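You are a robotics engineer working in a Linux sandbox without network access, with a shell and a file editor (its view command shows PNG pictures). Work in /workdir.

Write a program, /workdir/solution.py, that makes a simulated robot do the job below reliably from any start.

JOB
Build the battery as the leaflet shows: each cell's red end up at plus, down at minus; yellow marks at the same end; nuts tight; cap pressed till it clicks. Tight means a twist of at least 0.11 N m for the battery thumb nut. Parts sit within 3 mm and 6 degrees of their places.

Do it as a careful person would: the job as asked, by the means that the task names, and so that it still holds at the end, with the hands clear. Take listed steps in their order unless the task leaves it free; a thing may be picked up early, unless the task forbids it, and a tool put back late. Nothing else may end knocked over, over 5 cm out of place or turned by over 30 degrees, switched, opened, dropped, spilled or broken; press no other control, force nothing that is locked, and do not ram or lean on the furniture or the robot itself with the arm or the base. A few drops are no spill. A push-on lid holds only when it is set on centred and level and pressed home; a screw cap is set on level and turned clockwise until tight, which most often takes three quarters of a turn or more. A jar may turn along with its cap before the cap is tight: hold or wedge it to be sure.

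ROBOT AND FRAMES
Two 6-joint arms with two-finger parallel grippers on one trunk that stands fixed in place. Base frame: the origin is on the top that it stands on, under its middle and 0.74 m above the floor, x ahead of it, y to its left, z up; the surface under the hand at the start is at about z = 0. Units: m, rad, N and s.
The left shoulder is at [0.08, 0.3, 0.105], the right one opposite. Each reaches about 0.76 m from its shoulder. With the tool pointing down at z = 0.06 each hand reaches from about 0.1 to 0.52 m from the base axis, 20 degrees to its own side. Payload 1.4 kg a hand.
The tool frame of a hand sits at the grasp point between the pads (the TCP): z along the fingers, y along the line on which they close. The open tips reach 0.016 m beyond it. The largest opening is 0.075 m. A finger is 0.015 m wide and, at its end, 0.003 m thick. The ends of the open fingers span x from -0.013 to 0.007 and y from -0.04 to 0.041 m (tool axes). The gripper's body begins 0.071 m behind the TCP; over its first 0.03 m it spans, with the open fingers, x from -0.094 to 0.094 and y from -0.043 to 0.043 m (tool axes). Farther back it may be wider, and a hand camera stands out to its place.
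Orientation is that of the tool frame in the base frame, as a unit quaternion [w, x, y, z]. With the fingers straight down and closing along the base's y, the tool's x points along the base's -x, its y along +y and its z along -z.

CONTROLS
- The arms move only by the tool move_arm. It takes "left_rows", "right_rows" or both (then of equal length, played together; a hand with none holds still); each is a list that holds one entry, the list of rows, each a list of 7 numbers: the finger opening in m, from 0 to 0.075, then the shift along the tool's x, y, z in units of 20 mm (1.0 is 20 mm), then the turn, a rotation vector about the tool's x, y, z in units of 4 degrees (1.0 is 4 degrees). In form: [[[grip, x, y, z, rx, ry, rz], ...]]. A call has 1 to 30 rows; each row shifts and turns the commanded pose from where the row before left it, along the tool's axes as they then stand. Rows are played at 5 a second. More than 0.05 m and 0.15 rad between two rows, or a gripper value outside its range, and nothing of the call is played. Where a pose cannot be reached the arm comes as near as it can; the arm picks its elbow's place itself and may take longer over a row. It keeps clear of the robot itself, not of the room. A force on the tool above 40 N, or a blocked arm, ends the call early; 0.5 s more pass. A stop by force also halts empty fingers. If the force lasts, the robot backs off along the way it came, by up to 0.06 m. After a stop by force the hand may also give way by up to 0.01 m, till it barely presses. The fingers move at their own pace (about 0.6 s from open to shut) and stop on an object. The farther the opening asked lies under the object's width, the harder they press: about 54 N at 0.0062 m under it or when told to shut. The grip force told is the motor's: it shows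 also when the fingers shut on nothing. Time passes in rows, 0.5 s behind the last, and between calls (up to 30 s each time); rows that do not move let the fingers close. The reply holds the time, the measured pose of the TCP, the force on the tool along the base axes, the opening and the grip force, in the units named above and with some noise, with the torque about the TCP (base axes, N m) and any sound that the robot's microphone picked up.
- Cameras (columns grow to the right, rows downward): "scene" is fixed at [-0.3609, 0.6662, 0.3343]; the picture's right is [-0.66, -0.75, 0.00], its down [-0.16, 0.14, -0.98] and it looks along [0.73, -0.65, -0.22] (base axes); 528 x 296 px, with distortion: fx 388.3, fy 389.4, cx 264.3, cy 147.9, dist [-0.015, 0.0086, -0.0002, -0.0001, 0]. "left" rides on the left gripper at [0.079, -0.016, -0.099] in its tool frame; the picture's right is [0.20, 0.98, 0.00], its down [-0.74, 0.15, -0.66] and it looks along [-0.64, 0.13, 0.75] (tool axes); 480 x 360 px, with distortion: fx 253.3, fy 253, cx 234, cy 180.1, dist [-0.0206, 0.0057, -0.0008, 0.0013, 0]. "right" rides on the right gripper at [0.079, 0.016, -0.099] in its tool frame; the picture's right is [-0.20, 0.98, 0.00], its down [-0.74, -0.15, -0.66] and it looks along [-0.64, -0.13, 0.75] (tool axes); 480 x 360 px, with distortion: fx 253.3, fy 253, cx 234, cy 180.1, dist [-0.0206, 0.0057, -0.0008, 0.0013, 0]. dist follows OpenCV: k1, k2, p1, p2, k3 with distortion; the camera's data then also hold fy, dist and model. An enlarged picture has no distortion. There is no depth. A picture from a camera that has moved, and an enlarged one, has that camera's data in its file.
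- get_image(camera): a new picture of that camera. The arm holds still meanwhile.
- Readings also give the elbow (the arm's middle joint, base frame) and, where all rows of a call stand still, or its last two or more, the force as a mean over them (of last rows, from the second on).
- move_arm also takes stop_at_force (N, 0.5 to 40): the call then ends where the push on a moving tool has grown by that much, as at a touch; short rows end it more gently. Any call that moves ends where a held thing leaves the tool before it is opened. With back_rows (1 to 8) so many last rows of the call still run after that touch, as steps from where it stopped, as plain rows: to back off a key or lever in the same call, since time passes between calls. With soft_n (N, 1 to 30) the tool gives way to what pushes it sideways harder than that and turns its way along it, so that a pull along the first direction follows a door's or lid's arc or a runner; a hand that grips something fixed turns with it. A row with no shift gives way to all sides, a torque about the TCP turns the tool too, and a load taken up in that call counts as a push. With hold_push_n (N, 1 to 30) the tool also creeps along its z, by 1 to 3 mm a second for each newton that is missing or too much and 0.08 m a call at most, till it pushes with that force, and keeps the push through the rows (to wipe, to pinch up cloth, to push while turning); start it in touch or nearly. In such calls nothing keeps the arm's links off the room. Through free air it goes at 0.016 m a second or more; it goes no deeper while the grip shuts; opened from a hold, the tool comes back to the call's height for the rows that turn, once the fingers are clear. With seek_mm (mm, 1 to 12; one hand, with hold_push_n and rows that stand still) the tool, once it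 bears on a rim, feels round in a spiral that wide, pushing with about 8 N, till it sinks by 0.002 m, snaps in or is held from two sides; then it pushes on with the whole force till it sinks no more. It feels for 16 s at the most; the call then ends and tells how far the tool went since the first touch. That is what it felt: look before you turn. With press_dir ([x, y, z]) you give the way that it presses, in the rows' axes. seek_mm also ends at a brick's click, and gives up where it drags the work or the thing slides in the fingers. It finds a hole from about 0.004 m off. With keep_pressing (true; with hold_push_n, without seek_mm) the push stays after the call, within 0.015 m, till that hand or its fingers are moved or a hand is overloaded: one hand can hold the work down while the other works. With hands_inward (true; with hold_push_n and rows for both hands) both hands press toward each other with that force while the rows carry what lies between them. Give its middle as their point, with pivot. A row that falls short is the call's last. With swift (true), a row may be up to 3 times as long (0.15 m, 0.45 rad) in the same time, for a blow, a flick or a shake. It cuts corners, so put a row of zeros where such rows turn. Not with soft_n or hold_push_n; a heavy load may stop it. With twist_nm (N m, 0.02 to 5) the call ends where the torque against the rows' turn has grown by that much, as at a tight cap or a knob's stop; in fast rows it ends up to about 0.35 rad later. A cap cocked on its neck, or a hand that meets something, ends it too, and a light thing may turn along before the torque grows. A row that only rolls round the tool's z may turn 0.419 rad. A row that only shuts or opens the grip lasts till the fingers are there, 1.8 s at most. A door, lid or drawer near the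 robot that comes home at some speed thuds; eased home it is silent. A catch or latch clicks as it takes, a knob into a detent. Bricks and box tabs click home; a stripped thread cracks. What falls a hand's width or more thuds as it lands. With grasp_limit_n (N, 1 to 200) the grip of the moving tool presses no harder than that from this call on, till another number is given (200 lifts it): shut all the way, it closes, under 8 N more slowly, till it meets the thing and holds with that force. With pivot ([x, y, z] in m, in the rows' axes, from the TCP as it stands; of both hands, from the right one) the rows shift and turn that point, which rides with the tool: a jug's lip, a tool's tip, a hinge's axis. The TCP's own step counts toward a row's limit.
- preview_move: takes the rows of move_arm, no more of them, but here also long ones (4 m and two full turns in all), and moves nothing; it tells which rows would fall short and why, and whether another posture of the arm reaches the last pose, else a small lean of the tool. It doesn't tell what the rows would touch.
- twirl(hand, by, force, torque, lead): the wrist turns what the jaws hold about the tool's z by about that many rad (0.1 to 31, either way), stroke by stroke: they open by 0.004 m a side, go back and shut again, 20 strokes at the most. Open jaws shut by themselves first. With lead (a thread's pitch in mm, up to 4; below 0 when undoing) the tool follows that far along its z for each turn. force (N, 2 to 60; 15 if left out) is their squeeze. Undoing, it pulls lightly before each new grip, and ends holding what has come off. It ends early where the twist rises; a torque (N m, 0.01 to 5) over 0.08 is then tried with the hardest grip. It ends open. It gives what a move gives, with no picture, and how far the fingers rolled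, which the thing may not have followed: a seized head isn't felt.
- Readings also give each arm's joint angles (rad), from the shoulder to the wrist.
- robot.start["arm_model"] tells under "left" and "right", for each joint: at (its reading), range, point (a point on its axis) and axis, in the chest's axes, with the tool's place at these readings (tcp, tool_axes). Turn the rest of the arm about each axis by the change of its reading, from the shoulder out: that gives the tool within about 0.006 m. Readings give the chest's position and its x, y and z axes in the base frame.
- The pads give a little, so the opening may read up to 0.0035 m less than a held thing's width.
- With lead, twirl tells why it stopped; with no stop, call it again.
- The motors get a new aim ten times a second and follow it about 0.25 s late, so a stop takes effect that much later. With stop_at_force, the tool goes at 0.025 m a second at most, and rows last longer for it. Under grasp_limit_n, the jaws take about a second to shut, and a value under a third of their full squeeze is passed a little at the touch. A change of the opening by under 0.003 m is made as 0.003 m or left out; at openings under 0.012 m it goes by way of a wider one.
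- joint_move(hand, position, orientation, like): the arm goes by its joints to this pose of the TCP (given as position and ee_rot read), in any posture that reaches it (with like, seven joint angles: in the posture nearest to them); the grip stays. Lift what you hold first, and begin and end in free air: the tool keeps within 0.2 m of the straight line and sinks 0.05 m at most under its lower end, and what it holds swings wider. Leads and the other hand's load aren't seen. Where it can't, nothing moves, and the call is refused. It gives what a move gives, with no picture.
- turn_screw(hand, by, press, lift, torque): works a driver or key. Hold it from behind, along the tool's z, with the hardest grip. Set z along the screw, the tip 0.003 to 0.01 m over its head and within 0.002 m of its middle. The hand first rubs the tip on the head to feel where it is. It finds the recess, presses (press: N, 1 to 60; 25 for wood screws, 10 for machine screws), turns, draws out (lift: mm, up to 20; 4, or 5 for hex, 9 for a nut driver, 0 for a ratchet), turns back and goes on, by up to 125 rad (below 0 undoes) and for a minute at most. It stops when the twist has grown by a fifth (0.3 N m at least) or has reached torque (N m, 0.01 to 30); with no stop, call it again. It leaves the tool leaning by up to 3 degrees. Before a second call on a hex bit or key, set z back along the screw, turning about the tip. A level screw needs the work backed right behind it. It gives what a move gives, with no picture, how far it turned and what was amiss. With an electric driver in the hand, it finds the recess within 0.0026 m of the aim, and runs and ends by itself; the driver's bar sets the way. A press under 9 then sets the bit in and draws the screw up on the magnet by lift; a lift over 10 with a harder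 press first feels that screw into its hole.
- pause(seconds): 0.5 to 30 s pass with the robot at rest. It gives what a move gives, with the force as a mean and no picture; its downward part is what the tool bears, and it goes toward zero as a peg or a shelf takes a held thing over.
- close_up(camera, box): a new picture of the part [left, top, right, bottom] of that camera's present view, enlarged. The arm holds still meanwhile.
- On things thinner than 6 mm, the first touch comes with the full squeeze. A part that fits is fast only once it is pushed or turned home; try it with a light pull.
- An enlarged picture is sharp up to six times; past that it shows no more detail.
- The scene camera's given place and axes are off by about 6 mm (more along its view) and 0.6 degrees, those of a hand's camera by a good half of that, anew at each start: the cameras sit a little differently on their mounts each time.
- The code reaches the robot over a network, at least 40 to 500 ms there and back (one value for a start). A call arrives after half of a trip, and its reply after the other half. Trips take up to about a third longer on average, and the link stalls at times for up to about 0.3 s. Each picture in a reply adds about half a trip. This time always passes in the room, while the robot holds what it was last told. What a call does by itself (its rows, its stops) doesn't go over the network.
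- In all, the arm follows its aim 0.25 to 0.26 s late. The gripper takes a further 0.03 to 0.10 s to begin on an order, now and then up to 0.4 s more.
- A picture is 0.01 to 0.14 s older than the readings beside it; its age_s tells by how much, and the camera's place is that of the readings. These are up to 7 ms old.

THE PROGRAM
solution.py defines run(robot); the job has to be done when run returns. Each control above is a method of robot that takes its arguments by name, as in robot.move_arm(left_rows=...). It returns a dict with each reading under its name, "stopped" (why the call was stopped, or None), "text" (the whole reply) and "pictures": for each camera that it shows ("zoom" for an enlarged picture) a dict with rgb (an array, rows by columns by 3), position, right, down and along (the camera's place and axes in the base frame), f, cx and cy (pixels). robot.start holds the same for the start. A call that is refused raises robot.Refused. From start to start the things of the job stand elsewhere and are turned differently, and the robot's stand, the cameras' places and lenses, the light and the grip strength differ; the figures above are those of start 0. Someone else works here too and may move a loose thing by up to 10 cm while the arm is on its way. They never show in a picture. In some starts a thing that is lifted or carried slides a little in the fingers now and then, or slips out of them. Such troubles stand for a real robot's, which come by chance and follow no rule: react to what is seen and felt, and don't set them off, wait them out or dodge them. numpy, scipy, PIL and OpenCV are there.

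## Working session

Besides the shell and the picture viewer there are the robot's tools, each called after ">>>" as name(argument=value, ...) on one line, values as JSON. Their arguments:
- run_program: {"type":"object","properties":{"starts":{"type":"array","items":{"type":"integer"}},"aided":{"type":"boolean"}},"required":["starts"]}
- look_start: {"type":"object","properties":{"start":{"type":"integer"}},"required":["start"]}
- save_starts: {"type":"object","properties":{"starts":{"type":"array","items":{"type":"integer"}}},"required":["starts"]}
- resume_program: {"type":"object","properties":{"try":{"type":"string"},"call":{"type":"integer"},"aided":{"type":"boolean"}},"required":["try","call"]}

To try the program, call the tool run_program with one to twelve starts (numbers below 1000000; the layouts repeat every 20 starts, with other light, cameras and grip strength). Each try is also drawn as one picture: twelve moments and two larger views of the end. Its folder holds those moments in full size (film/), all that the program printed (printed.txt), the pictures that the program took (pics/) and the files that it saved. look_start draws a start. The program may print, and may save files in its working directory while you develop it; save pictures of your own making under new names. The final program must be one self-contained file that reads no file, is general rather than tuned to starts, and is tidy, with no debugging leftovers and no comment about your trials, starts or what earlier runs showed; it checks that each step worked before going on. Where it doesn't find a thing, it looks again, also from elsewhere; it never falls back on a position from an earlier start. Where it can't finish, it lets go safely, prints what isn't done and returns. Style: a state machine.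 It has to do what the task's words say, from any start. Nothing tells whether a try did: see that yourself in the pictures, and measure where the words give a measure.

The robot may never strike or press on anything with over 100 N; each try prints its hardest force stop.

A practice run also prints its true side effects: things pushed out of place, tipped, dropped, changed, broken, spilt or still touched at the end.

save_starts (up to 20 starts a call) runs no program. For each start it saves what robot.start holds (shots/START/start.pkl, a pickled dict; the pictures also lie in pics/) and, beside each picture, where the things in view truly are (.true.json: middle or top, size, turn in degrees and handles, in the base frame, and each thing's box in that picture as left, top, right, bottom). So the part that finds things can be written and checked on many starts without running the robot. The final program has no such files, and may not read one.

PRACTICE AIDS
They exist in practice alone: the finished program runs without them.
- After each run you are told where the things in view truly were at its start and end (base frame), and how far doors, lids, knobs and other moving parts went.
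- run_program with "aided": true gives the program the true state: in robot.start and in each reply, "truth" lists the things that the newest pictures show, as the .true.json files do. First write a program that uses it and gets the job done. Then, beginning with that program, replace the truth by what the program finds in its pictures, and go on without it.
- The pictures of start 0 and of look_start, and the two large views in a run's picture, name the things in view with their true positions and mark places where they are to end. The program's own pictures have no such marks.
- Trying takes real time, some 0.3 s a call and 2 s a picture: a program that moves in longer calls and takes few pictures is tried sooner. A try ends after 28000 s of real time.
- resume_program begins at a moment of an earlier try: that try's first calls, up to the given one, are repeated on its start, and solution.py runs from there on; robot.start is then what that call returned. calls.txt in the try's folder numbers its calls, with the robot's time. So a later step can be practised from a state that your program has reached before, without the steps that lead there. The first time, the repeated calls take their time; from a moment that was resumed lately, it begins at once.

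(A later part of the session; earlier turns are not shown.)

```bash
cd /workdir && cat src/s6_plan.py dev/hooks.py
```

```text
# ---------------------------------------------------------------------------------------------
# Planning how to hold a thing, and where to set it down for a new hold

STEEPEST = 62 * DEG
BACK_OFF = 0.03
LIFT = 0.028
REGRASP_COST = 10


class Grips:
    """The ways to hold a kind of thing: tool poses in its frame, with their widths and costs.

    Each spot gives a height on the thing's z, the axis that the fingers close along, the side
    that the hand comes from, the width held and a cost.
    """

    def __init__(self, kind, *spots):
        rows = []
        for height, closing, side, width, cost in spots:
            hand = hand_spheres((width + 3) * MM)
            for angle in np.arange(-90, 91, 15) * DEG:
                z = -side * spin(angle, closing)[:3, 2]
                for y in (closing, -closing):
                    for bite, extra in ((4.5 * MM, 0), (2 * MM, 1.5)):
                        pose = frame_of_axes(np.cross(y, z), y, z, height * MM * EZ - (TIP_Z - bite) * z)
                        if np.all(Thing(kind, frame()).distance(apply(pose, hand[:, :3])) > hand[:, 3]):
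                            rows.append((pose, width * MM, cost + extra))
        self.poses, self.widths, self.costs = (np.array(column) for column in zip(*rows))
        self.spins = spin(np.arange(0, 360, 360 / (kind.symmetry or 24)) * DEG)


GRIPS = {kind: Grips(kind, *spots) for kind, spots in {
    CRADLE: [(28, EY, 1, 58, 0)],
    CELL: [(63.5, EY, 1, 21, 0), (6.5, EY, -1, 21, 0)],
    HOLDER: [(9, EY, 1, 58, 0)],
    COVER: [(8, EY, 1, 58, 0)],
    BAR: [(9.5, EY, 1, 11, 0), (9.5, EX, 1, 26, 1)],
    BLOCK: [(19, EX, 1, 8, 0), (19, EY, 1, 16, 1), (8, EX, 1, 16, 0.5), (8, EY, 1, 42, 1)],
    NUT: [(9, EY, 1, 17.4, 0)],
    CAP: [(9, EX, 1, 14, 0), (9, EY, 1, 22, 0.5)]}.items()}


def backed_off(tool, distance=BACK_OFF):
    return tool @ frame(-distance * EZ)


class Place:
    """Where a hand takes a thing or lets go of it.

    The thing gets there by the offsets, the last one first.  The hand may lean by up to the
    given angle there, and opens by one of the margins on each side.
    """

    def __init__(self, pose, cost=0.0, offsets=(LIFT * EZ,), steepest=STEEPEST, margins=(6 * MM, 3.5 * MM)):
        self.pose, self.cost, self.offsets, self.steepest, self.margins = pose, cost, offsets, steepest, margins


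class Stance:
    """An arm's tool pose and opening at a place."""

    def __init__(self, place, arm, tool, width, margin):
        self.place, self.arm, self.tool, self.width = place, arm, tool, width
        self.opening = min(width + 2 * margin, FULL_GAP)


class Planner:
    """Searches the graph of places and holds for the way that takes a thing to its goal."""

    def __init__(self, room, eyes):
        self.room, self.eyes, self.arms = room, eyes, room.arms
        self.recent = []

    def relays(self, thing, target, count):
        """Free places, well within the table, where the thing could be set down."""
        near, wide = (cv2.blur(self.eyes.green, (size, size)) for size in (11, 35))
        reach = np.array([length(FLOOR_GRID - arm.foot) for arm in self.arms])
        good = (near > 0.3) & (wide > 0) & (reach.min(0) > 0.17) & (reach.min(0) < 0.42) & (FLOOR_GRID[..., 0] > 0.1)
        spots, odds = FLOOR_GRID[good], np.where(reach.max(0) < 0.45, 4.0, 1.0)[good]
        places = []
        for number, rest in enumerate(thing.kind.rests if len(spots) else []):
            chosen = spots[RANDOM.choice(len(spots), 4 * count, p=odds / odds.sum())]
            poses = frame(chosen) @ spin(RANDOM.uniform(0, 2 * math.pi, len(chosen))) @ rest
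            gaps = self.room.clearance(apply(poses, thing.kind.hull), 0.0, [thing], floor=False)
            costs = REGRASP_COST + (number > 0) + 150 * np.maximum(0.03 - gaps, 0) + 5 * length(chosen - target)
            places += [Place(poses[k], costs[k]) for k in np.flatnonzero(gaps > 0.015)[:count]]
        return places

    def rate(self, arm, thing, place, tools, width, least):
        """The best of some tool poses at a place, and what its nearness to limits and things costs."""
        ways = [tools, backed_off(tools, BACK_OFF if place.steepest == STEEPEST else 0.01)]
        ways += [shifted(tools, offset) for offset in place.offsets]
        joints, room, _ = arm.solve(np.concatenate(ways))
        poses, centres, radii = arm.spheres(joints)
        links = self.room.clearance(centres[:, 1:], radii[1:], [thing])
        body = self.room.robot_clearance(arm, poses, centres, radii, parked=True)
        room, links, body = (values.reshape(len(ways), -1).min(0) for values in (room, links, body))
        best = np.inf, None
        for number, margin in enumerate(place.margins):
            hand = hand_spheres(min(width + 2 * margin, FULL_GAP))
            points = apply(poses, hand[:, :3])
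            slack = 0.03 * np.maximum(length(hand[:, :3] - TIP_Z * EZ) - 0.02, 0)
            gaps = self.room.clearance(points, hand[:, 3] + slack, [thing]).reshape(len(ways), -1).min(0)
            costs = number + 0.7 * np.maximum(3 - gaps / MM, 0) + 0.15 * np.maximum(12 - room / DEG, 0)
            costs += 0.3 * length((joints[:len(tools)] - arm.home) * JOINT_WEIGHTS)
            costs += 0.5 * np.maximum(10 - body / MM, 0)
            costs[(gaps < least) | (room < JOINT_MARGIN) | (links < 5 * MM) | (body < -0.03)] = np.inf
            if costs.min() < best[0]:
                best = costs.min(), Stance(place, arm, tools[costs.argmin()], width, margin)
        return best

    def search(self, thing, places, holder, regrasp=False):
        """Stances along the cheapest way from the first place, or from the hand that holds it, to the last."""
        grips = GRIPS[thing.kind]
        holds = [(arm, k) for arm in self.arms for k in range(len(grips.poses))]
        poses, widths, prices = grips.poses, grips.widths, grips.costs
        if holder:
            holds.append((holder, len(poses)))
            poses, widths = np.r_[poses, [inverse(holder.hold)]], np.r_[widths, holder.width]
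            prices = np.r_[prices, 0]
        nodes = {hold: len(places) + k for k, hold in enumerate(holds)}
        costs = np.full((len(places) + len(holds),) * 2, np.inf)
        turned = (grips.spins[:, None] @ poses).reshape(-1, 4, 4)
        candidates = {}
        for number, place in enumerate(places):
            rise = place.pose[2, :3] @ turned[:, :3, :3]
            level = np.abs(rise[:, 1]) < max(0.14, np.abs(rise[:, 1]).min() + 0.01, 1.2 * abs(np.sin(2 * lean(place.pose))) / 2)
            usable = np.flatnonzero(level & (-rise[:, 2] > math.cos(place.steepest)))
            if not len(usable):
                continue
            tools, grip = place.pose @ turned[usable], usable % len(poses)
            price = prices[grip] + 2 * (1 + rise[usable, 2]) + 3 * np.abs(rise[usable, 1]) + place.cost / 2 + 0.5
            for arm in self.arms:
                near = arm.nominal_joints(inverse(arm.error(arm.home)) @ tools)[1] > -JOINT_MARGIN
                for k in np.unique(grip[near]):
                    if (arm, k) in nodes:
                        edge, own = (number, nodes[arm, k]), near & (grip == k)
                        costs[edge] = costs[edge[::-1]] = price[own].min()
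                        candidates[edge] = arm, thing, place, tools[own], widths[k], (1.2 if k < len(grips.poses) else -1.5) * MM
        if regrasp:
            costs[-1, len(places) - 1] = costs[len(places) - 1, -1] = np.inf
        start, stances = len(costs) - 1 if holder else 0, {}
        for _ in range(600):
            distances, previous = dijkstra(costs, indices=len(places) - 1, return_predecessors=True)
            if np.isinf(distances[start]):
                break
            path = [start]
            while path[-1] != len(places) - 1:
                path.append(previous[path[-1]])
            edges = [(min(pair), max(pair)) for pair in zip(path, path[1:])]
            if all(edge in stances for edge in edges):
                return [stances[edge] for edge in edges]
            for edge in set(edges) - set(stances):
                extra, stances[edge] = self.rate(*candidates[edge])
                costs[edge] = costs[edge[::-1]] = costs[edge] + extra
        return None

    def plan(self, thing, goal, regrasp=False):
        """Stances that take a thing to its goal, from where it lies or from the hand that holds it."""
        holder = next((arm for arm in self.arms if arm.held is thing), None)
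        first = [] if holder else [Place(thing.pose)]
        way = self.search(thing, first + [goal], holder, regrasp)
        if not way and self.recent:
            way = self.search(thing, first + self.recent + [goal], holder, regrasp)
        for count in (30, 100):
            way = way or self.search(thing, first + self.relays(thing, goal.pose[:3, 3], count) + [goal],
                                     holder, regrasp)
        if not way:
            raise Setback(f'no way was found to bring the {thing.kind.name} to its place')
        self.recent = [stance.place for stance in way[1::2][:None if holder else -1]]
        return way

    def stance_to_turn(self, thing):
        """The best stance with the fingers straight down on a round thing."""
        grips = GRIPS[thing.kind]
        straight = np.argmin(grips.costs + grips.poses[:, 2, 2])
        tools, width = thing.pose @ grips.spins @ grips.poses[straight], grips.widths[straight]
        place = Place(thing.pose, 0, (0.02 * EZ,), 0, (3 * MM,))
        _, stance = min((self.rate(arm, thing, place, tools, width, -1 * MM) for arm in self.arms),
                        key=lambda rated: rated[0])
        if not stance:
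            raise Setback(f'the {thing.kind.name} is out of reach')
        return stance

    def put_aside(self, arm):
        """A stance at which a hand can set down what it holds."""
        for place in sorted(self.relays(arm.held, arm.pose[:3, 3], 30), key=lambda place: place.cost):
            way = self.search(arm.held, [place], arm)
            if way:
                return way[0]
        raise Setback(f'no place was found to set down the {arm.held.kind.name}')




# ---- dev only
import pickle, time, os, sys, traceback, functools
np.set_printoptions(precision=4,suppress=True,linewidth=200)
LOGF=open('dev.txt','w'); T0=time.time(); REC=[None]
def say(*a): print(*a,file=LOGF,flush=True)
def r1(v,s=MM,d=1): return np.round(np.asarray(v)/s,d).tolist()
class Rec:
    def __init__(s,robot,n0=0): s.r=robot; s.log=[('start',{},robot.start)]; s.start=robot.start; s.Refused=robot.Refused; s.truth=None; s.n=n0; s.views=[]; REC[0]=s
    def __getattr__(s,n):
        if n.startswith('__'): raise AttributeError(n)
        def f(**k):
            s.n+=1
            try: r=getattr(s.r,n)(**k)
            except s.Refused as e:
                s.log.append((n,k,{'refused':str(e)})); say('  REFUSED',s.n,e); raise
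            s.log.append((n,k,r)); s.truth=r.get('truth',s.truth)
            opts={a:b for a,b in k.items() if not a.endswith('_rows') and a not in('camera','box')}
            extra={a:b for a,b in r.items() if b and not a.startswith(('left','right','chest')) and a not in('t','pictures','truth','text')}
            if 'torque grew' in str(extra): extra={}
            if extra or (opts and list(opts) not in (['stop_at_force'],['twist_nm'])): say('   #%d'%s.n,n,opts,str(extra)[:330])
            return r
        return f
    def save(s): pickle.dump(s.log,open('log.pkl','wb'))
KINDS={k.name:k for k in globals().copy().values() if isinstance(k,Kind)}
class Pk(pickle.Pickler):
    def persistent_id(s,o):
        if isinstance(o,Kind): return ('kind',o.name)
        if isinstance(o,Rec): return ('rec',)
        if isinstance(o,Step): return ('step',STEPS.index(o))
        if isinstance(o,View): return ('none',)
        if isinstance(o,type) and globals().get(o.__name__) is o: return ('class',o.__name__)
class Upk(pickle.Unpickler):
    def persistent_load(s,p): return KINDS[p[1]] if p[0]=='kind' else STEPS[p[1]] if p[0]=='step' else REC[0] if p[0]=='rec' else globals()[p[1]] if p[0]=='class' else None
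def dump(o,f):
    with open(f,'wb') as h: Pk(h,protocol=4).dump(o)
def wrap(cls,name,before=None,after=None):
    f=getattr(cls,name)
    @functools.wraps(f)
    def g(*a,**k):
        if before: before(*a,**k)
        r=f(*a,**k)
        if after: after(r,*a,**k)
        return r
    setattr(cls,name,g)
def print(*a,**k):
    import builtins
    if 'file' not in k: say('  !!',*a)
    if 'file' in k or not str(a[0]).startswith('Setback') or LOUD: builtins.print(*a,**k)
    else:
        SB.append(a[0])
        if len(SB)>=STOP[0] and len(set(SB[-STOP[0]:]))==1: builtins.print('ABORT',a[0]); raise Abort
class Abort(BaseException): pass
LOUD=0; SB=[]; STOP=[5]
def _state(name):
    def before(job):
        rec=REC[0]
        say('%s #%d t%.0f r%.0f'%(name,rec.n,job.link.reading['t'],time.time()-T0),job.step.name if 0<len(job.build)<=len(STEPS) and name in('choose_part',) else '')
        if name not in('survey',):
            os.makedirs('ck',exist_ok=True); rd=job.link.reading; job.link.reading=None; gr=job.eyes.green; job.eyes.green=(gr*100).astype(np.int8); tr=job.__dict__.pop('state',None)
            dump((job,name),'ck/%d.pkl'%rec.n); job.link.reading=rd; job.eyes.green=gr
            if tr: job.state=tr
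    wrap(Job,name,before)
FITS=[]
wrap(Fit,'__init__',after=lambda r,f,*a,**k: FITS.append(f) or (len(FITS)>20 and FITS.pop(0)))
def _refit(r,eyes,view,things,pivot,*sp):
    f=FITS[-1]; say('   #%d refit %s %.2f n%d'%(REC[0].n,things[0].kind.name.split()[-1],r,f.count),r1(f.step[:3]),r1(f.step[3:6],DEG),'wide' if len(FITS)>1 and FITS[-2].things is things else '')
    REC[0].views.append((REC[0].n,things[0].kind.name,view.tool.copy(),view.pose.copy(),view.arm.gap,[(t.kind.name,t.pose.copy(),t in things) for t in eyes.room.things]))
wrap(Eyes,'refit',after=_refit)
wrap(Planner,'plan',after=lambda w,p,t,g,**k: say('   plan',t.kind.name,' '.join('%s%.0f(%.0f,%.0f)'%(x.arm.side[0],180-lean(x.tool)/DEG,*x.place.pose[:2,3]*100) for x in w)))
wrap(Eyes,'search',after=lambda r,e,*a,**k: say('   stock',[(t.kind.name.split()[-1],*r1(t.middle),round(float(getattr(t,"merit",0)),2)) for t in e.room.things],'lacking',[k.name for k in e.lacking()]))
RESUME=None
def run(robot):
    for n in [n for n,f in vars(Job).items() if n in STATES]: _state(n)
    rec=Rec(robot,RESUME[1] if RESUME else 0)
    try:
        if RESUME:
            import io,base64,zlib
            job,name=Upk(io.BytesIO(zlib.decompress(base64.b64decode(RESUME[2])))).load(); job.link.reading=robot.start; job.eyes.wide_views=[]; job.eyes.green=job.eyes.green.astype(np.float32)/100
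            job.run(getattr(job,RESUME[0] or name))
        else: job=Job(rec); job.run()
    except Abort: pass
    except Exception: say(traceback.format_exc()); print('CRASH')
    finally: __import__('builtins').print(len(SB),'setbacks'); rec.save(); pickle.dump(rec.views,open('views.pkl','wb')); say('end #%d r%.0f'%(rec.n,time.time()-T0))
STATES='survey calibrate take_stock choose_part take carry insert recover tighten press check finish give_up release start_thread run_down gauge'.split()
def _sink(r,arm,*a,**k): say('   sink left',r1(r),'F',arm.link.reading[arm.side+'_contact_force'][2])
wrap(Arm,'sink',after=_sink)
def _fr0(arm,*a):
    SP[:]=[arm,arm.pose,[]]
def _fr1(r,arm,*a):
    say('   spiral',r,len(SP[2])-1,SP[2][:-1] if SPV else SP[2][-2]); SP[0]=None
SP=[None]*3; SPV=0
wrap(Arm,'feel_round',_fr0,_fr1)
wrap(Arm,'move',after=lambda r,arm,*a: SP[0] is arm and SP[2].append(r1(arm.pose[:3,3]-SP[1][:3,3])+[arm.link.reading[arm.side+'_contact_force'][2]]))
wrap(Eyes,'gauge_hold',before=lambda e,arm,d: say('   gauge',r1(d),'F',arm.link.reading[arm.side+'_contact_force'][2]))
def _stroke(r,h,arm,axis,stroke,skip):
    if stroke is not WIND_BACK: say('   ','creep' if stroke is CREEP else 'run',round(r[0],2),'STOP' if r[1] else '')
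wrap(Hands,'turn',after=_stroke)
def _hold(f,eyes,arm):
    say('   #%d hold %s %.2f n%d'%(REC[0].n,arm.held.kind.name.split()[-1],f.support,f.count),r1(f.step[:3]),r1(f.step[3:6],DEG),'' if f.things[0] is arm.held else 'slid')
    view=VIEW[0]; REC[0].views.append((REC[0].n,arm.held.kind.name,view.tool.copy(),view.pose.copy(),arm.gap,[(t.kind.name,t.pose.copy(),t is arm.held) for t in eyes.room.things]))
wrap(Eyes,'measure_hold',after=_hold)
VIEW=[None]
wrap(Eyes,'shoot',after=lambda v,*a,**k: VIEW.__setitem__(0,v))
```

```bash
cd /workdir; cat dev/x4.py; cat runs/038_start0/dev.txt | cut -c1-200 | head -40; grep -n "cover" -A8 runs/024_start0/dev.txt | sed -n 1,60p | cut -c1-200 | grep -v stock
```

```text
def tru(j,arm):
    r=j.link.call('get_image',camera=arm.side)
    say('    truth',[(r1(t['centre'],d=0),t['yaw'],t.get('tilt')) for t in r['truth'] if t['name'][-3:] in('nut','dle') and t['centre'][2]>.03], 'tool',r1(arm.pose[:3,3]))
def arc(arm,pivot,angle,rise=0):
    n=int(abs(angle)/.14)+1; sh=np.linspace(0,1,n+1)
    poses=frame(pivot+np.outer(sh,EZ)*rise)@spin(-angle*sh)@frame(-pivot)@arm.pose
    cs=arm.solve(poses)[2]
    return [r for a,b in zip(cs,cs[1:]) for r in arm.rows(a,b,.04,.149)]
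def tighten(self):
    arm=self.holder; step=self.step; nut=self.part; hold=arm.hold; arm.held=None
    for i in range(3):
        ang=arm.joints[5]+1.6
        rows=arc(arm,apply(arm.pose,hold[:3,3]),ang); out=[]
        for k in range(0,len(rows),1):
            st=arm.play(rows[k:k+1]); R=self.link.reading
            out.append((round(float(arm.joints[5]),2),R[arm.side+'_torque'][2],R.get('sound') or st or ''))
            if R[arm.side+'_torque'][2]>.14: say(out[-1],R[arm.side+'_contact_force']); tru(self,arm)
            if abs(R[arm.side+'_torque'][2])>.28: break
        say('  stroke',i,str(out).replace('np.float64','').replace(', ',',')); tru(self,arm)
        if abs(R[arm.side+'_torque'][2])>.28: break
        arm.set_grip(.029)
        arm.move(arc(arm,apply(arm.pose,hold[:3,3]),arm.joints[5]-1.6))
        self.track_build(self.eyes.shoot(arm, apply(self.cradle.pose, CRADLE.corners)))
        arm.settle(nut.kind.alike(step.place(self.cradle,.092),arm.pose@hold)@inverse(hold),.0008)
        arm.set_grip(0,grasp_limit_n=20)
    arm.held=nut
    self.hands.let_go(arm,.029,.02); arm.set_grip(.029,grasp_limit_n=200); nut.pose=step.place(self.cradle,step.seat); self.built.append(nut); STEPS.pop(12); tru(self,arm)
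    return self.choose_part
def insert(self):
    arm, step = self.holder, self.step
    self.sight(True)
    arm.settle(self.tool_at(step.entry + 9 * MM), 1.5 * MM)
    arm.steer_down(self.tool_at(step.entry + 4 * MM))
    self.sight(True)
    arm.steer_down(self.tool_at(step.entry + 0.5 * MM), 1.2 * MM)
    say('miss',r1(arm.pose[:3, 3] - self.tool_at(step.entry)[:3, 3]))
    for i in range(14):
        arm.glide(shifted(arm.pose,-.002*EZ)); R=self.link.reading
        say(r1(arm.pose[2, 3] - self.tool_at(0)[2, 3]),R[arm.side+'_contact_force'],R.get('sound'))
        if i in (3,13): self.eyes.shoot(arm,around(self.part.middle,.03))
    return self.release
Job.insert=insert
Job.tighten=tighten
take #725 t943 r111 
   plan cover r0(36,-8) r0(12,7) l0(12,7) l1(33,7)
   #729 refit cover 0.92 n204 [0.2, -2.2, -0.0] [0.1, -0.2, 0.6] 
   #738 hold cover 0.87 n174 [-0.2, 0.4, -0.2] [-0.1, -0.1, 0.1] 
carry #738 t960 r121 
   plan cover r0(12,7) l0(12,7) l1(33,7)
   #741 hold cover 0.79 n174 [-0.1, 0.5, -0.2] [-0.2, 0.1, 0.1] 
   sink left 0.9 F 3.4
take #754 t980 r136 
   plan cover l0(12,7) l1(33,7)
   #758 refit cover 0.82 n186 [-0.9, -0.4, 0.4] [-0.0, 0.1, 0.0] 
   #765 hold cover 0.80 n168 [0.2, 0.0, -0.3] [0.0, 0.2, -0.2] 
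carry #765 t998 r146 
   plan cover l0(33,7)
   #768 hold cover 0.91 n161 [0.2, 0.0, -0.1] [-0.2, 0.1, -0.2] 
   #769 refit cradle 0.00 n2 [0.0, 0.0, 0.0] [0.0, 0.0, 0.0] wide
  !! Setback: the cradle is no longer where it was.
recover #769 t1002 r150 
carry #773 t1010 r157 
   plan cover l1(33,7)
   #777 hold cover 0.91 n161 [0.2, 0.0, -0.1] [-0.2, 0.1, -0.2] 
   #778 refit cradle 0.00 n5 [-2.0, -1.4, -0.0] [0.0, -0.0, -2.0] wide
  !! Setback: the cradle is no longer where it was.
end #778 r165
51:choose_part #725 t942 r106 cover
52-take #725 t942 r106 
53:   plan cover r0(36,-8) r0(15,9) l0(15,9) l1(31,12)
54:   #729 refit cover 0.94 n204 [-0.8, -2.1, -0.1] [-0.1, -0.3, 0.6] 
55:   #738 hold cover 0.89 n176 [0.8, 0.6, -0.3] [0.0, -0.3, 0.3] 
56-carry #738 t960 r114 
57:   plan cover r0(15,9) l0(15,9) l1(31,12)
58:   #741 hold cover 0.80 n176 [0.7, 0.6, -0.3] [0.0, -0.1, 0.3] 
59-   sink left -0.0 F 3.0
60-take #753 t981 r126 
61:   plan cover l0(15,9) l1(31,12)
62:   #757 refit cover 0.82 n186 [-0.2, 0.2, 0.4] [0.0, -0.3, -0.3] 
63:   #765 hold cover 0.79 n170 [-0.9, 0.4, -0.4] [0.1, -0.0, -0.0] 
64-carry #765 t1000 r135 
65:   plan cover l1(31,12)
66:   #768 hold cover 0.88 n161 [-1.0, 0.4, -0.2] [0.1, 0.0, -0.0] 
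67-   #769 refit cradle 0.67 n226 [-0.2, -0.6, 0.0] [0.1, 0.0, -0.6] wide
68-insert #769 t1004 r139 
69-   spiral True 1 [[-0.9, -0.1, -3.6, -0.7]]
70-   spiral True 1 [[-0.6, -0.9, -2.8, -0.2]]
71-   spiral True 1 [[-0.4, 0.2, -1.6, 1.8]]
72-   sink left -0.6 F 0.9
73-release #790 t1030 r159 
74-check #793 t1033 r160 
--
76:   #795 refit cover 0.87 n154 [-0.0, 0.4, -0.3] [-0.1, 0.1, -0.1] 
77-choose_part #795 t1033 r161 thumb nut 1
79-take #825 t1075 r184 
80-   plan thumb nut r0(37,-18) r0(20,4) l0(20,4) l1(33,7)
81-   #829 refit nut 0.98 n61 [-0.9, -0.8, -0.0] [0.3, 0.2, 0.0] 
82-   #838 hold nut 0.80 n45 [-0.3, -1.4, -0.2] [0.2, 0.1, 0.0] 
83-carry #838 t1097 r196 
84-   plan thumb nut r0(20,4) l0(20,4) l1(33,7)
85-   #841 hold nut 0.69 n45 [-0.3, -1.4, -0.3] [0.1, -0.3, 0.0] 
86-   sink left -0.4 F 2.9
--
180:recover #1138 t1646 r658 
181-choose_part #1138 t1646 r658 dust cap
182-tighten #1138 t1646 r658 
183-   #1142 refit cradle 0.99 n106 [10.1, -2.5, 0.4] [0.0, -0.6, -2.7] wide
184-   stroke 4.17 T 0.17 
185-   #1153 refit cradle 0.00 n286 [-3.5, 5.8, 0.0] [-0.0, 0.0, -3.7] wide
186-  !! Setback: the cradle is no longer where it was.
187:recover #1153 t1684 r703 
188-  !! Setback: the cradle was not found again.
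189:recover #1178 t1715 r722 
190-choose_part #1189 t1736 r733 dust cap
191-tighten #1189 t1736 r733 
192-   #1193 refit cradle 0.89 n453 [-2.5, 1.2, -0.2] [0.4, -0.4, -0.1] 
193-   #1197 move_arm {'twist_nm': 0.18} {'stopped': 'stopped in row 6 (left hand): the torque grew by the amount asked; the commanded pose is now the measured one', 'stopped in row 6 (left hand)': 't
194-   stroke 0.28 T -0.06 stopped in row 6 (left hand): the torque grew by the amount 
195-choose_part #1201 t1753 r743 dust cap
196-tighten #1201 t1753 r743 
197-   #1205 refit cradle 0.86 n445 [-0.8, -0.1, -0.4] [0.1, -0.2, -0.9] wide
--
201:recover #1216 t1789 r779 
202-  !! Setback: the cradle was not found again.
203:recover #1240 t1820 r799 
204-  !! Setback: the cradle was not found again.
```

```bash
cd /workdir && cat src/s3_vision.py
```

```text
# ---------------------------------------------------------------------------------------------
# Pictures: colours, what hides what, and fitting shapes to edges

def colour_features(rgb):
    """Two measures of hue that shade leaves alone, and the brightness."""
    logs = np.log(np.asarray(rgb, np.float32) + 8)
    return np.stack([logs[..., 0] - logs[..., 1], logs[..., 1] - logs[..., 2], logs.mean(-1)], -1)


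PALETTE = colour_features(list(COLOURS.values()))
TABLE, BEIGE = COLOUR_INDEX['table'], COLOUR_INDEX['beige']


def likeness(features, colour):
    """How well colour features suit colours of the palette, from 0 to 1."""
    model = PALETTE[colour]
    strength, hue = length(model[..., :2]), unit(model[..., :2] + 1e-4)
    off = features - model
    along = (off[..., :2] * hue).sum(-1) / (0.08 + 0.33 * strength)
    across = (off[..., 0] * hue[..., 1] - off[..., 1] * hue[..., 0]) / (0.07 + 0.09 * strength)
    bright = off[..., 2] / (0.5 + 0.3 * strength)
    return np.exp(-(along ** 2 + across ** 2 + bright ** 2) / 2)


def cast(eye, points, bodies):
    """Follows rays from the eye through points.

    Bodies are (pose, solids) pairs.  Gives for each ray the share of the way to its point at
    which it first hits, the colour there, and the number of the body and of its solid.
    """
    rays = points - eye
    first = np.full(len(rays), np.inf)
    colour, owner = np.full(len(rays), TABLE), np.full((len(rays), 2), -1)
    for number, (pose, solids) in enumerate(bodies):
        origin, local = apply(inverse(pose), eye), rays @ pose[:3, :3]
        centres = np.array([solid.centre for solid in solids]) - origin
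        misses = (centres ** 2).sum(1) - (unit(local) @ centres.T) ** 2
        for index, solid in enumerate(solids):
            near = np.flatnonzero(misses[:, index] < solid.reach ** 2)
            if len(near):
                slopes = local[near] @ solid.normals.T + 1e-12
                shares = (solid.offsets - solid.normals @ origin) / slopes
                enter = np.where(slopes < 0, shares, -np.inf).max(1)
                leave = np.where(slopes > 0, shares, np.inf).min(1)
                hit = (0 < enter) & (enter < leave) & (enter < first[near])
                near = near[hit]
                first[near], colour[near], owner[near] = enter[hit], solid.colour, (number, index)
    return first, colour, owner


class View:
    """A hand camera's picture, with the state of its arm."""

    def __init__(self, arm, picture):
        self.arm, self.joints, self.slack, self.read_pose = arm, arm.joints, arm.slack, arm.read_pose
        self.hand = hand_hulls(arm.gap)
        self.focal, self.centre = picture['f'], np.array([picture['cx'], picture['cy']])
        self.size = np.array(picture['rgb'].shape[1::-1])
        self.rgb = cv2.GaussianBlur(picture['rgb'].astype(np.float32), (0, 0), 0.7)
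        self.features = colour_features(self.rgb)
        self.features -= self.colour_cast()
        self.maps = {}
        self.settle()
        self.free = self.mask([(self.tool, self.hand)])

    def colour_cast(self):
        """The camera's error of colour and brightness, judged by the table's green."""
        sample, tint = self.features[::4, ::4].reshape(-1, 3), self.arm.tint
        for _ in range(3):
            table = sample[likeness(sample - tint, TABLE) > 0.3]
            if len(table) < 0.15 * len(sample):
                return self.arm.tint
            tint = np.median(table, axis=0) - PALETTE[TABLE]
        self.arm.tint = (self.arm.tint + tint) / 2
        return tint

    def settle(self):
        """Takes the camera's pose from the arm's calibration as it now stands."""
        self.tool = self.arm.error(self.joints, self.slack) @ self.read_pose
        self.pose = self.tool @ self.arm.camera
        self.eye = self.pose[:3, 3]

    def project(self, points):
        """Pixels and depths of points."""
        local = (points - self.eye) @ self.pose[:3, :3]
        depth = np.maximum(local[..., 2], 1e-3)
        return self.focal * local[..., :2] / depth[..., None] + self.centre, depth

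    def ray(self, pixel):
        return self.pose[:3, :3] @ np.r_[(pixel - self.centre) / self.focal, 1]

    def within(self, pixels, margin=0):
        return np.all((pixels >= margin) & (pixels <= self.size - 1 - margin), axis=-1)

    def mask(self, bodies):
        """Picture that is 0 where the bodies show and 1 elsewhere."""
        columns, rows = np.meshgrid(*(np.arange(1.5, size, 4) for size in self.size))
        local = np.c_[(np.c_[columns.ravel(), rows.ravel()] - self.centre) / self.focal, np.ones(rows.size)]
        clear = cast(self.eye, apply(self.pose, local), bodies)[2][:, 0] < 0
        clear = cv2.erode(clear.reshape(rows.shape).astype(np.uint8), None)
        return cv2.resize(clear, tuple(self.size), interpolation=cv2.INTER_NEAREST)

    def look_up(self, image, points):
        """An image's values where points show, and which of the points are in free view."""
        pixels = self.project(points)[0]
        column, row = np.moveaxis(np.clip(pixels + 0.5, 0, self.size - 1).astype(int), -1, 0)
        return image[row, column], self.within(pixels) & (self.free[row, column] > 0)

    def colour_map(self, colour, grown=0):
        """Where a colour shows rather than the table or a tray, with its patches grown by some pixels."""
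        if (colour, grown) not in self.maps:
            if grown:
                image = cv2.dilate(self.colour_map(colour), None, iterations=grown)
            else:
                image = likeness(self.features, colour)
                if colour not in (TABLE, BEIGE, COLOUR_INDEX['mirror'], COLOUR_INDEX['rod']):
                    image *= np.minimum(image / (self.colour_map(TABLE) + self.colour_map(BEIGE) + 1e-3), 1)
            self.maps[colour, grown] = image
        return self.maps[colour, grown]

    def shows_table(self):
        return self.colour_map(TABLE) > 0.3

    def shows_tray(self):
        return self.colour_map(BEIGE) > 0.4

    def shows_print(self):
        """Where fine dark detail lies on a pale ground."""
        bright = np.ascontiguousarray(self.features[..., 2])
        detail = cv2.morphologyEx(bright, cv2.MORPH_BLACKHAT, np.ones((5, 5))) > 0.12
        pale = (length(self.features[..., :2]) < 0.2) & (bright > 4.75)
        detail, pale = (cv2.blur(image.astype(np.float32), (31, 31)) for image in (detail, pale))
        return (detail > 0.04) & (pale > 0.45)

    def blobs(self, colour):
        """Middles and areas of the patches of a colour, in pixels."""
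        patches = ((self.colour_map(colour) > 0.25) & (self.free > 0)).astype(np.uint8)
        _, _, stats, middles = cv2.connectedComponentsWithStats(patches)
        return [(middle, area) for middle, area in zip(middles[1:], stats[1:, 4]) if area >= 8]

    def bodies(self, things):
        return [(thing.pose, thing.kind.solids) for thing in things] + [(self.tool, self.hand)]

    def colour_score(self, kind, poses, leeway=0.3 * MM):
        """How well the colours in the picture suit a thing at each of several poses."""
        grown = min(int(leeway * self.focal / self.project(poses[0, :3, 3])[1] + 0.5), 10)
        total, weights = np.zeros(len(poses)), np.zeros(len(poses))
        for colour, points, normals, weight in kind.patches:
            places = apply(poses, points)
            facing = np.maximum((normals @ np.swapaxes(poses[:, :3, :3], 1, 2) * unit(self.eye - places)).sum(2), 0)
            values, seen = self.look_up(self.colour_map(colour, grown), places)
            weight = weight * (facing.mean(1) + 1e-9) ** -0.7
            total += weight * (facing * np.where(seen, np.minimum(2.5 * values, 1), 0.35)).mean(1)
            weights += weight * facing.mean(1)
        return total / weights

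    def edges(self, things, others):
        """Where the things' edges should show: points, ways across them, colours inside and outside."""
        rows = []
        for number, thing in enumerate(things):
            eye = apply(inverse(thing.pose), self.eye)
            for index, solid in enumerate(thing.kind.solids):
                if solid.edges:
                    points, across = solid.contour(eye)
                    rows.append(np.c_[apply(thing.pose, points), across @ thing.pose[:3, :3].T,
                                      np.tile((number, index, 0.35 * MM + 0.6 * solid.fillet), (len(points), 1))])
        rows = np.vstack(rows)
        rows = rows[self.within(self.project(rows[:, :3])[0], 4)]
        points, across, owner, offset = rows[:, :3], rows[:, 3:6], rows[:, 6:8], rows[:, 8:]
        share, colour, hit = cast(self.eye, np.r_[points - offset * across, points + offset * across],
                                  self.bodies(things + others))
        count = len(points)
        inner, outer = colour[:count], colour[count:]
        overhung = (hit[count:, 0] != owner[:, 0]) & (share[count:] < 0.98)
        keep = np.all(hit[:count] == owner, axis=1) & (inner != outer) & ~overhung
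        return points[keep], across[keep], inner[keep], outer[keep]

    def find_edges(self, pixels, normals, inner, outer, windows):
        """Distance along each normal to the edge that suits best, and how good that edge is."""
        reach = int(windows.max()) + 4
        stations = np.arange(-reach, reach + 1)
        grid = (pixels[:, None] + normals[:, None] * stations[:, None]).astype(np.float32)
        rgb, features = (cv2.remap(image, grid, None, cv2.INTER_LINEAR, borderMode=cv2.BORDER_REPLICATE)
                         for image in (self.rgb, self.features))
        slope = length(rgb[:, 2:] - rgb[:, :-2])
        before, here, after = slope[:, 1:-3], slope[:, 2:-2], slope[:, 3:-1]
        inside, outside = features[:, 1:-5], features[:, 5:-1]
        contrast = np.minimum(length((inside - outside) * (1, 1, 0.7)) / 0.35, 1)
        own, other = (likeness(inside, colour[:, None]) ** 0.3 for colour in (inner, outer))
        beyond_own, beyond_other = (likeness(outside, colour[:, None]) ** 0.3 for colour in (inner, outer))
        quality = contrast * np.clip(0.5 + own - other + beyond_other - beyond_own, 0.05, 1) * np.minimum(0.2 + own, 1)
        quality *= (here >= before) & (here > after) & (here > 4)
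        offsets = stations[3:-3] + (before - after) / (2 * np.minimum(before - 2 * here + after, -1e-3))
        best = np.argmax(quality * np.exp(-(stations[3:-3] / windows[:, None]) ** 2), axis=1)
        picked = np.arange(len(best)), best
        return np.clip(offsets[picked], -reach, reach), quality[picked]


class Fit:
    """Moves a rigid group of things till its edges lie on those in the pictures.

    The group may shift along and turn about the axes of the pivot, by about the given spreads.
    """

    def __init__(self, things, views, others, pivot, spreads, windows=(4, 2.5, 1.5, 1, 0.6)):
        self.things, self.pivot = things, pivot
        self.moved = [Thing(thing.kind, thing.pose) for thing in things]
        self.step = np.zeros(7)
        self.support = self.count = 0
        self.covariance = np.diag(spreads ** 2)
        prior = np.diag(np.r_[spreads, 0.1 * MM] ** -2.0)
        for window in windows:
            rows = np.vstack([self.measure(view, others, window * MM) for view in views])
            self.count = len(rows)
            if self.count < 8:
                self.support = 0
                return
            jacobian, (gaps, quality, noise, width) = rows[:, :7], rows[:, 7:].T
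            delta = np.zeros(7)
            for scale in (0.6 * width, 0.3 * width, 0.2 * width):
                residual = gaps - jacobian @ delta
                weights = quality / (1 + (residual / np.maximum(scale, noise)) ** 2) / noise ** 2
                information = (jacobian.T * weights) @ jacobian * min(1, 60 / self.count)
                pull = (jacobian.T * weights) @ gaps * min(1, 60 / self.count)
                delta = np.linalg.solve(information + prior, pull - prior @ self.step)
            self.step += delta
            self.support = np.mean((np.abs(gaps - jacobian @ delta) < 3 * noise) & (quality > 0.25))
            for moved, thing in zip(self.moved, things):
                moved.pose = self.motion @ thing.pose
            self.covariance = np.linalg.inv(information + prior)[:6, :6]

    @property
    def motion(self):
        return nudged(self.pivot, self.step) @ inverse(self.pivot)

    @property
    def pose(self):
        return self.moved[0].pose

    def measure(self, view, others, window):
        """One row for each edge point: its Jacobian, gap, quality, noise and window, all in metres."""
        points, across, inner, outer = view.edges(self.moved, others)
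        if not len(points):
            return np.zeros((0, 11))
        pixels, depth = view.project(points)
        sight = unit(points - view.eye)
        along = view.project(points + 1e-4 * np.cross(sight, across))[0] - pixels
        normals = unit(np.c_[along[:, 1], -along[:, 0]])
        gain = ((view.project(points + 1e-4 * across)[0] - pixels) * normals).sum(1) / 1e-4
        normals *= np.sign(gain)[:, None]
        out = unit(across - sight * (across * sight).sum(1)[:, None])
        pixel = np.abs((across * out).sum(1) / gain)
        windows = np.clip(window / pixel, 2, 40)
        offsets, quality = view.find_edges(pixels, normals, inner, outer, windows)
        out = out @ self.pivot[:3, :3]
        lever = apply(inverse(self.pivot), points) - self.step[:3]
        return np.c_[out, np.cross(lever, out), np.ones(len(out)), offsets * pixel - self.step[6], quality,
                     np.hypot(0.4 * pixel, 0.12 * MM), windows * pixel]

    def accept(self):
        for thing, moved in zip(self.things, self.moved):
            thing.pose = moved.pose


def on_level(eye, ray, level=0.0):
    return eye + ray * (level - eye[2]) / ray[2]


def guesses(view, kind, landing):
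    """Likely poses of things of a kind, from the patches of their telling colours."""
    for colour, anchor, area in kind.anchors:
        for middle, pixels in view.blobs(colour):
            ray = view.ray(middle)
            if ray[2] > -0.25:
                continue
            for rest in kind.rests:
                round_about = kind.symmetry == 0 and abs(rest[2, 2]) > 0.9
                poses = spin(np.arange(0, 360, 360 if round_about else 10) * DEG) @ rest
                anchors = apply(poses, anchor)
                place = landing(view.eye - anchors[0, 2] * EZ, ray) + anchors[0, 2] * EZ
                if not 0.15 < pixels * (view.project(place)[1] / view.focal) ** 2 / area < 3.5:
                    continue
                poses[:, :3, 3] += place - anchors
                shift = math.sqrt(area) / 6 + 1 * MM
                scores = view.colour_score(kind, poses, min(shift, 2 * MM))
                if scores.max() > 0.35:
                    yield climb(view, kind, poses[np.argsort(-scores)[:4]], shift)


def climb(view, kind, poses, shift):
    """Improves resting poses by trying others round them; gives the best score and its pose."""
    steps = np.random.default_rng(1).normal(size=(40, 3)) * (np.arange(40) > 0)[:, None]
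    for scale in (1, 0.6, 0.3):
        moves = frame(steps * (shift, shift, 0) * scale, steps * (0, 0, 5 * DEG) * scale)
        pivots = frame(apply(poses, kind.middle))[:, None]
        poses = (pivots @ moves @ inverse(pivots) @ poses[:, None]).reshape(-1, 4, 4)
        scores = view.colour_score(kind, poses, scale ** 2 * 1.5 * MM)
        poses = poses[np.argsort(-scores)[:2]]
    return scores.max(), poses[0]


def detect(view, kind, others, landing, doubt):
    """Things of a kind in a picture, the surest first."""
    found = []
    for score, pose in sorted(guesses(view, kind, landing), key=lambda guess: -guess[0]):
        if score < 0.5:
            break
        thing = Thing(kind, pose)
        spreads = spread((6, 6, 0.5), (0.7, 0.7, 8)) + doubt * np.array([0, 0, 0.15, 0.7, 0.7, 0])
        fit = Fit([thing], [view], others, frame(thing.middle), spreads)
        fit.accept()
        colours = view.colour_score(kind, thing.pose[None])[0]
        if fit.support > 0.55 and colours > 0.55 and fit.count > 25:
            found.append((fit.support * colours * (1 if lean(pose) < 0.5 else 0.9), thing))
    things = []
    for merit, thing in sorted(found, key=lambda pair: -pair[0]):
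        thing.merit = merit
        if not any(thing.overlaps(other) for other in things):
            things.append(thing)
    return things
```

```bash
cd /workdir && cat dev/vw.py tmp/m.py; ls runs/038_start0/pics | head -20; ls runs/024_start0/pics | grep -E "^(76[89]|0?76)"; 
```

```text
"""vw.py RUN call... : pictures with the fitted edges"""
import sys; sys.path.insert(0,'/workdir/dev')
from off import *
import re
run=sys.argv[1]; path='/workdir/runs/'+run
log=pickle.load(open(path+'/log.pkl','rb')); n0=int(re.search(r'#(\d+)',open(path+'/dev.txt').read()).group(1)); V=pickle.load(open(path+'/views.pkl','rb'))
ims=[]
for c in map(int,sys.argv[2:]):
    n,k,r=log[c-n0]; p=r['pictures']['zoom']; im=np.ascontiguousarray(p['rgb'][...,::-1])
    vs=[v for v in V if v[0]==c]
    if vs:
        v=View.__new__(View); v.tool,v.pose=vs[-1][2:4]; v.eye=v.pose[:3,3]; v.hand=hand_hulls(vs[-1][4]); v.focal,v.centre=p['f'],np.array([p['cx'],p['cy']]); v.size=np.array([480,360])
        for w in vs:
            ts=[Thing(KINDS[a],b) for a,b,m in w[5] if m]; os_=[Thing(KINDS[a],b) for a,b,m in w[5] if not m]
            for u in v.project(v.edges(ts,os_)[0])[0]: cv2.circle(im,tuple(np.round(u).astype(int)),0 if len(ts)>1 else 1,(0,255,255) if w[1]=='cradle' else (255,0,255),-1)
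    cv2.putText(im,str(c),(3,14),0,.5,(255,255,255),1); ims.append(im)
tile(ims,min(3,len(ims)) if len(ims)!=4 else 2)
import sys, cv2, numpy as np
# usage: m.py out cols scale files...
out,cols,sc=sys.argv[1],int(sys.argv[2]),float(sys.argv[3])
ims=[]
for f in sys.argv[4:]:
    im=cv2.imread(f)
    im=cv2.resize(im,None,fx=sc,fy=sc,interpolation=cv2.INTER_AREA if sc<1 else cv2.INTER_CUBIC)
    cv2.putText(im,f.split('/')[-1][:-4],(3,12),0,0.45,(0,255,255),1)
    ims.append(im)
h=max(i.shape[0] for i in ims); w=max(i.shape[1] for i in ims)
ims=[cv2.copyMakeBorder(i,0,h-i.shape[0],0,w-i.shape[1],0) for i in ims]
while len(ims)%cols: ims.append(np.zeros_like(ims[0]))
cv2.imwrite(out,np.vstack([np.hstack(ims[r:r+cols]) for r in range(0,len(ims),cols)]))
782_zoom.json
782_zoom.png
786_zoom.json
786_zoom.png
795_zoom.json
795_zoom.png
798_zoom.json
798_zoom.png
816_zoom.json
816_zoom.png
823_zoom.json
823_zoom.png
826_zoom.json
826_zoom.png
827_zoom.json
827_zoom.png
831_zoom.json
831_zoom.png
835_zoom.json
835_zoom.png
760_zoom.json
760_zoom.png
761_zoom.json
761_zoom.png
```

```bash
cd /workdir && python3 dev/vw.py 024_start0 769 && cp tmp/a.png tmp/a1.png && python3 dev/vw.py 038_start0 769 778 && python3 -c "
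import cv2,numpy as np
a=cv2.imread('tmp/a1.png'); b=cv2.imread('tmp/a.png'); cv2.imwrite('tmp/a.png',np.hstack([a,b]))"; cat dev/off.py | head -50
```

```text
"""offline helpers"""
import sys,pickle,glob,time
sys.path.insert(0,'/workdir/dev')
from sol import *
import sol
np.set_printoptions(precision=4,suppress=True,linewidth=170)
class Fake:
    Refused=KeyError
    def __init__(s,start): s.start=start
def replay(path):
    """link and the views of a run"""
    log=pickle.load(open(path+'/log.pkl','rb')); link=Link(Fake(log[0][2])); views=[]
    for n,k,r in log[1:]:
        if 'left_position' in r:
            link.reading=r
            for a in link.arms: a.note_reading()
        if n=='close_up' and k['camera']!='scene' and 'pictures' in r:
            v=View(link.arms[k['camera']=='right'],r['pictures']['zoom']); v.raw=r['pictures']['zoom']['rgb']; v.truth=r.get('truth'); views.append(v)
    return link,views,log
def draw(view,things,others=(),sc=2,im=None,col=(255,0,255)):
    if im is None: im=cv2.resize(np.ascontiguousarray(view.raw[...,::-1]),None,fx=sc,fy=sc,interpolation=cv2.INTER_CUBIC)
    if things:
        p=view.edges(list(things),list(others))[0]
        for u in view.project(p)[0]: cv2.circle(im,tuple(np.round((u+.5)*sc-.5).astype(int)),1 if sc>1.5 else 0,col,-1)
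    return im
def tile(ims,cols,out='/workdir/tmp/a.png'):
    ims=list(ims)
    while len(ims)%cols: ims.append(np.zeros_like(ims[0]))
    cv2.imwrite(out,np.vstack([np.hstack(ims[r:r+cols]) for r in range(0,len(ims),cols)]))
KINDS={k.name:k for k in vars(sol).values() if isinstance(k,Kind)}
TN={'cell cradle':CRADLE,'round cell':CELL,'link bar':BAR,'top holder':HOLDER,'terminal block':BLOCK,'battery cover':COVER,'battery thumb nut':NUT,'dust cap':CAP,'cell tray':CELL_TRAY,'battery kit tray':KIT_TRAY}
def load(run):
    path='/workdir/runs/'+run; link,views,log=replay(path); out=pickle.load(open(path+'/out.pkl','rb'))
    for a,e in zip(link.arms,out['errors']): a.errors=e
    for v in views: v.settle()
    room=Room(link.arms); ts=[Thing(KINDS[n],p) for n,p in out['things']]
    room.things=[t for t in ts if t.kind not in (LEAFLET,WALL)]; room.screens=[t for t in ts if t.kind in (LEAFLET,WALL)]
    room.doubt=.005; eyes=Eyes(link,room); eyes.wide_views=[v for v in views if v.focal<260]
    T={}
    for n,k,r in log:
        for t in r.get('truth') or []: T[t['name'],tuple(np.round(t['centre'],2))]=t
    T=[t for t in T.values() if t['name'] in TN]
    c=[t for t in T if 'cradle' in t['name']][0]
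    A=room.of_kind(CRADLE)[0].pose@inverse(frame((*c['centre'][:2],0),(0,0,c['yaw']*DEG)))
    truth=[]
    for t in T:
        k=TN[t['name']]; R=spin(t['yaw']*DEG)
        if t['tilt']>60: R=R@frame(turn=(0,math.pi/2,0))
        th=Thing(k,A@frame(t['centre'])@R@frame(-k.middle)); th.t=t; truth.append(th)
    return link,room,eyes,views,truth
```

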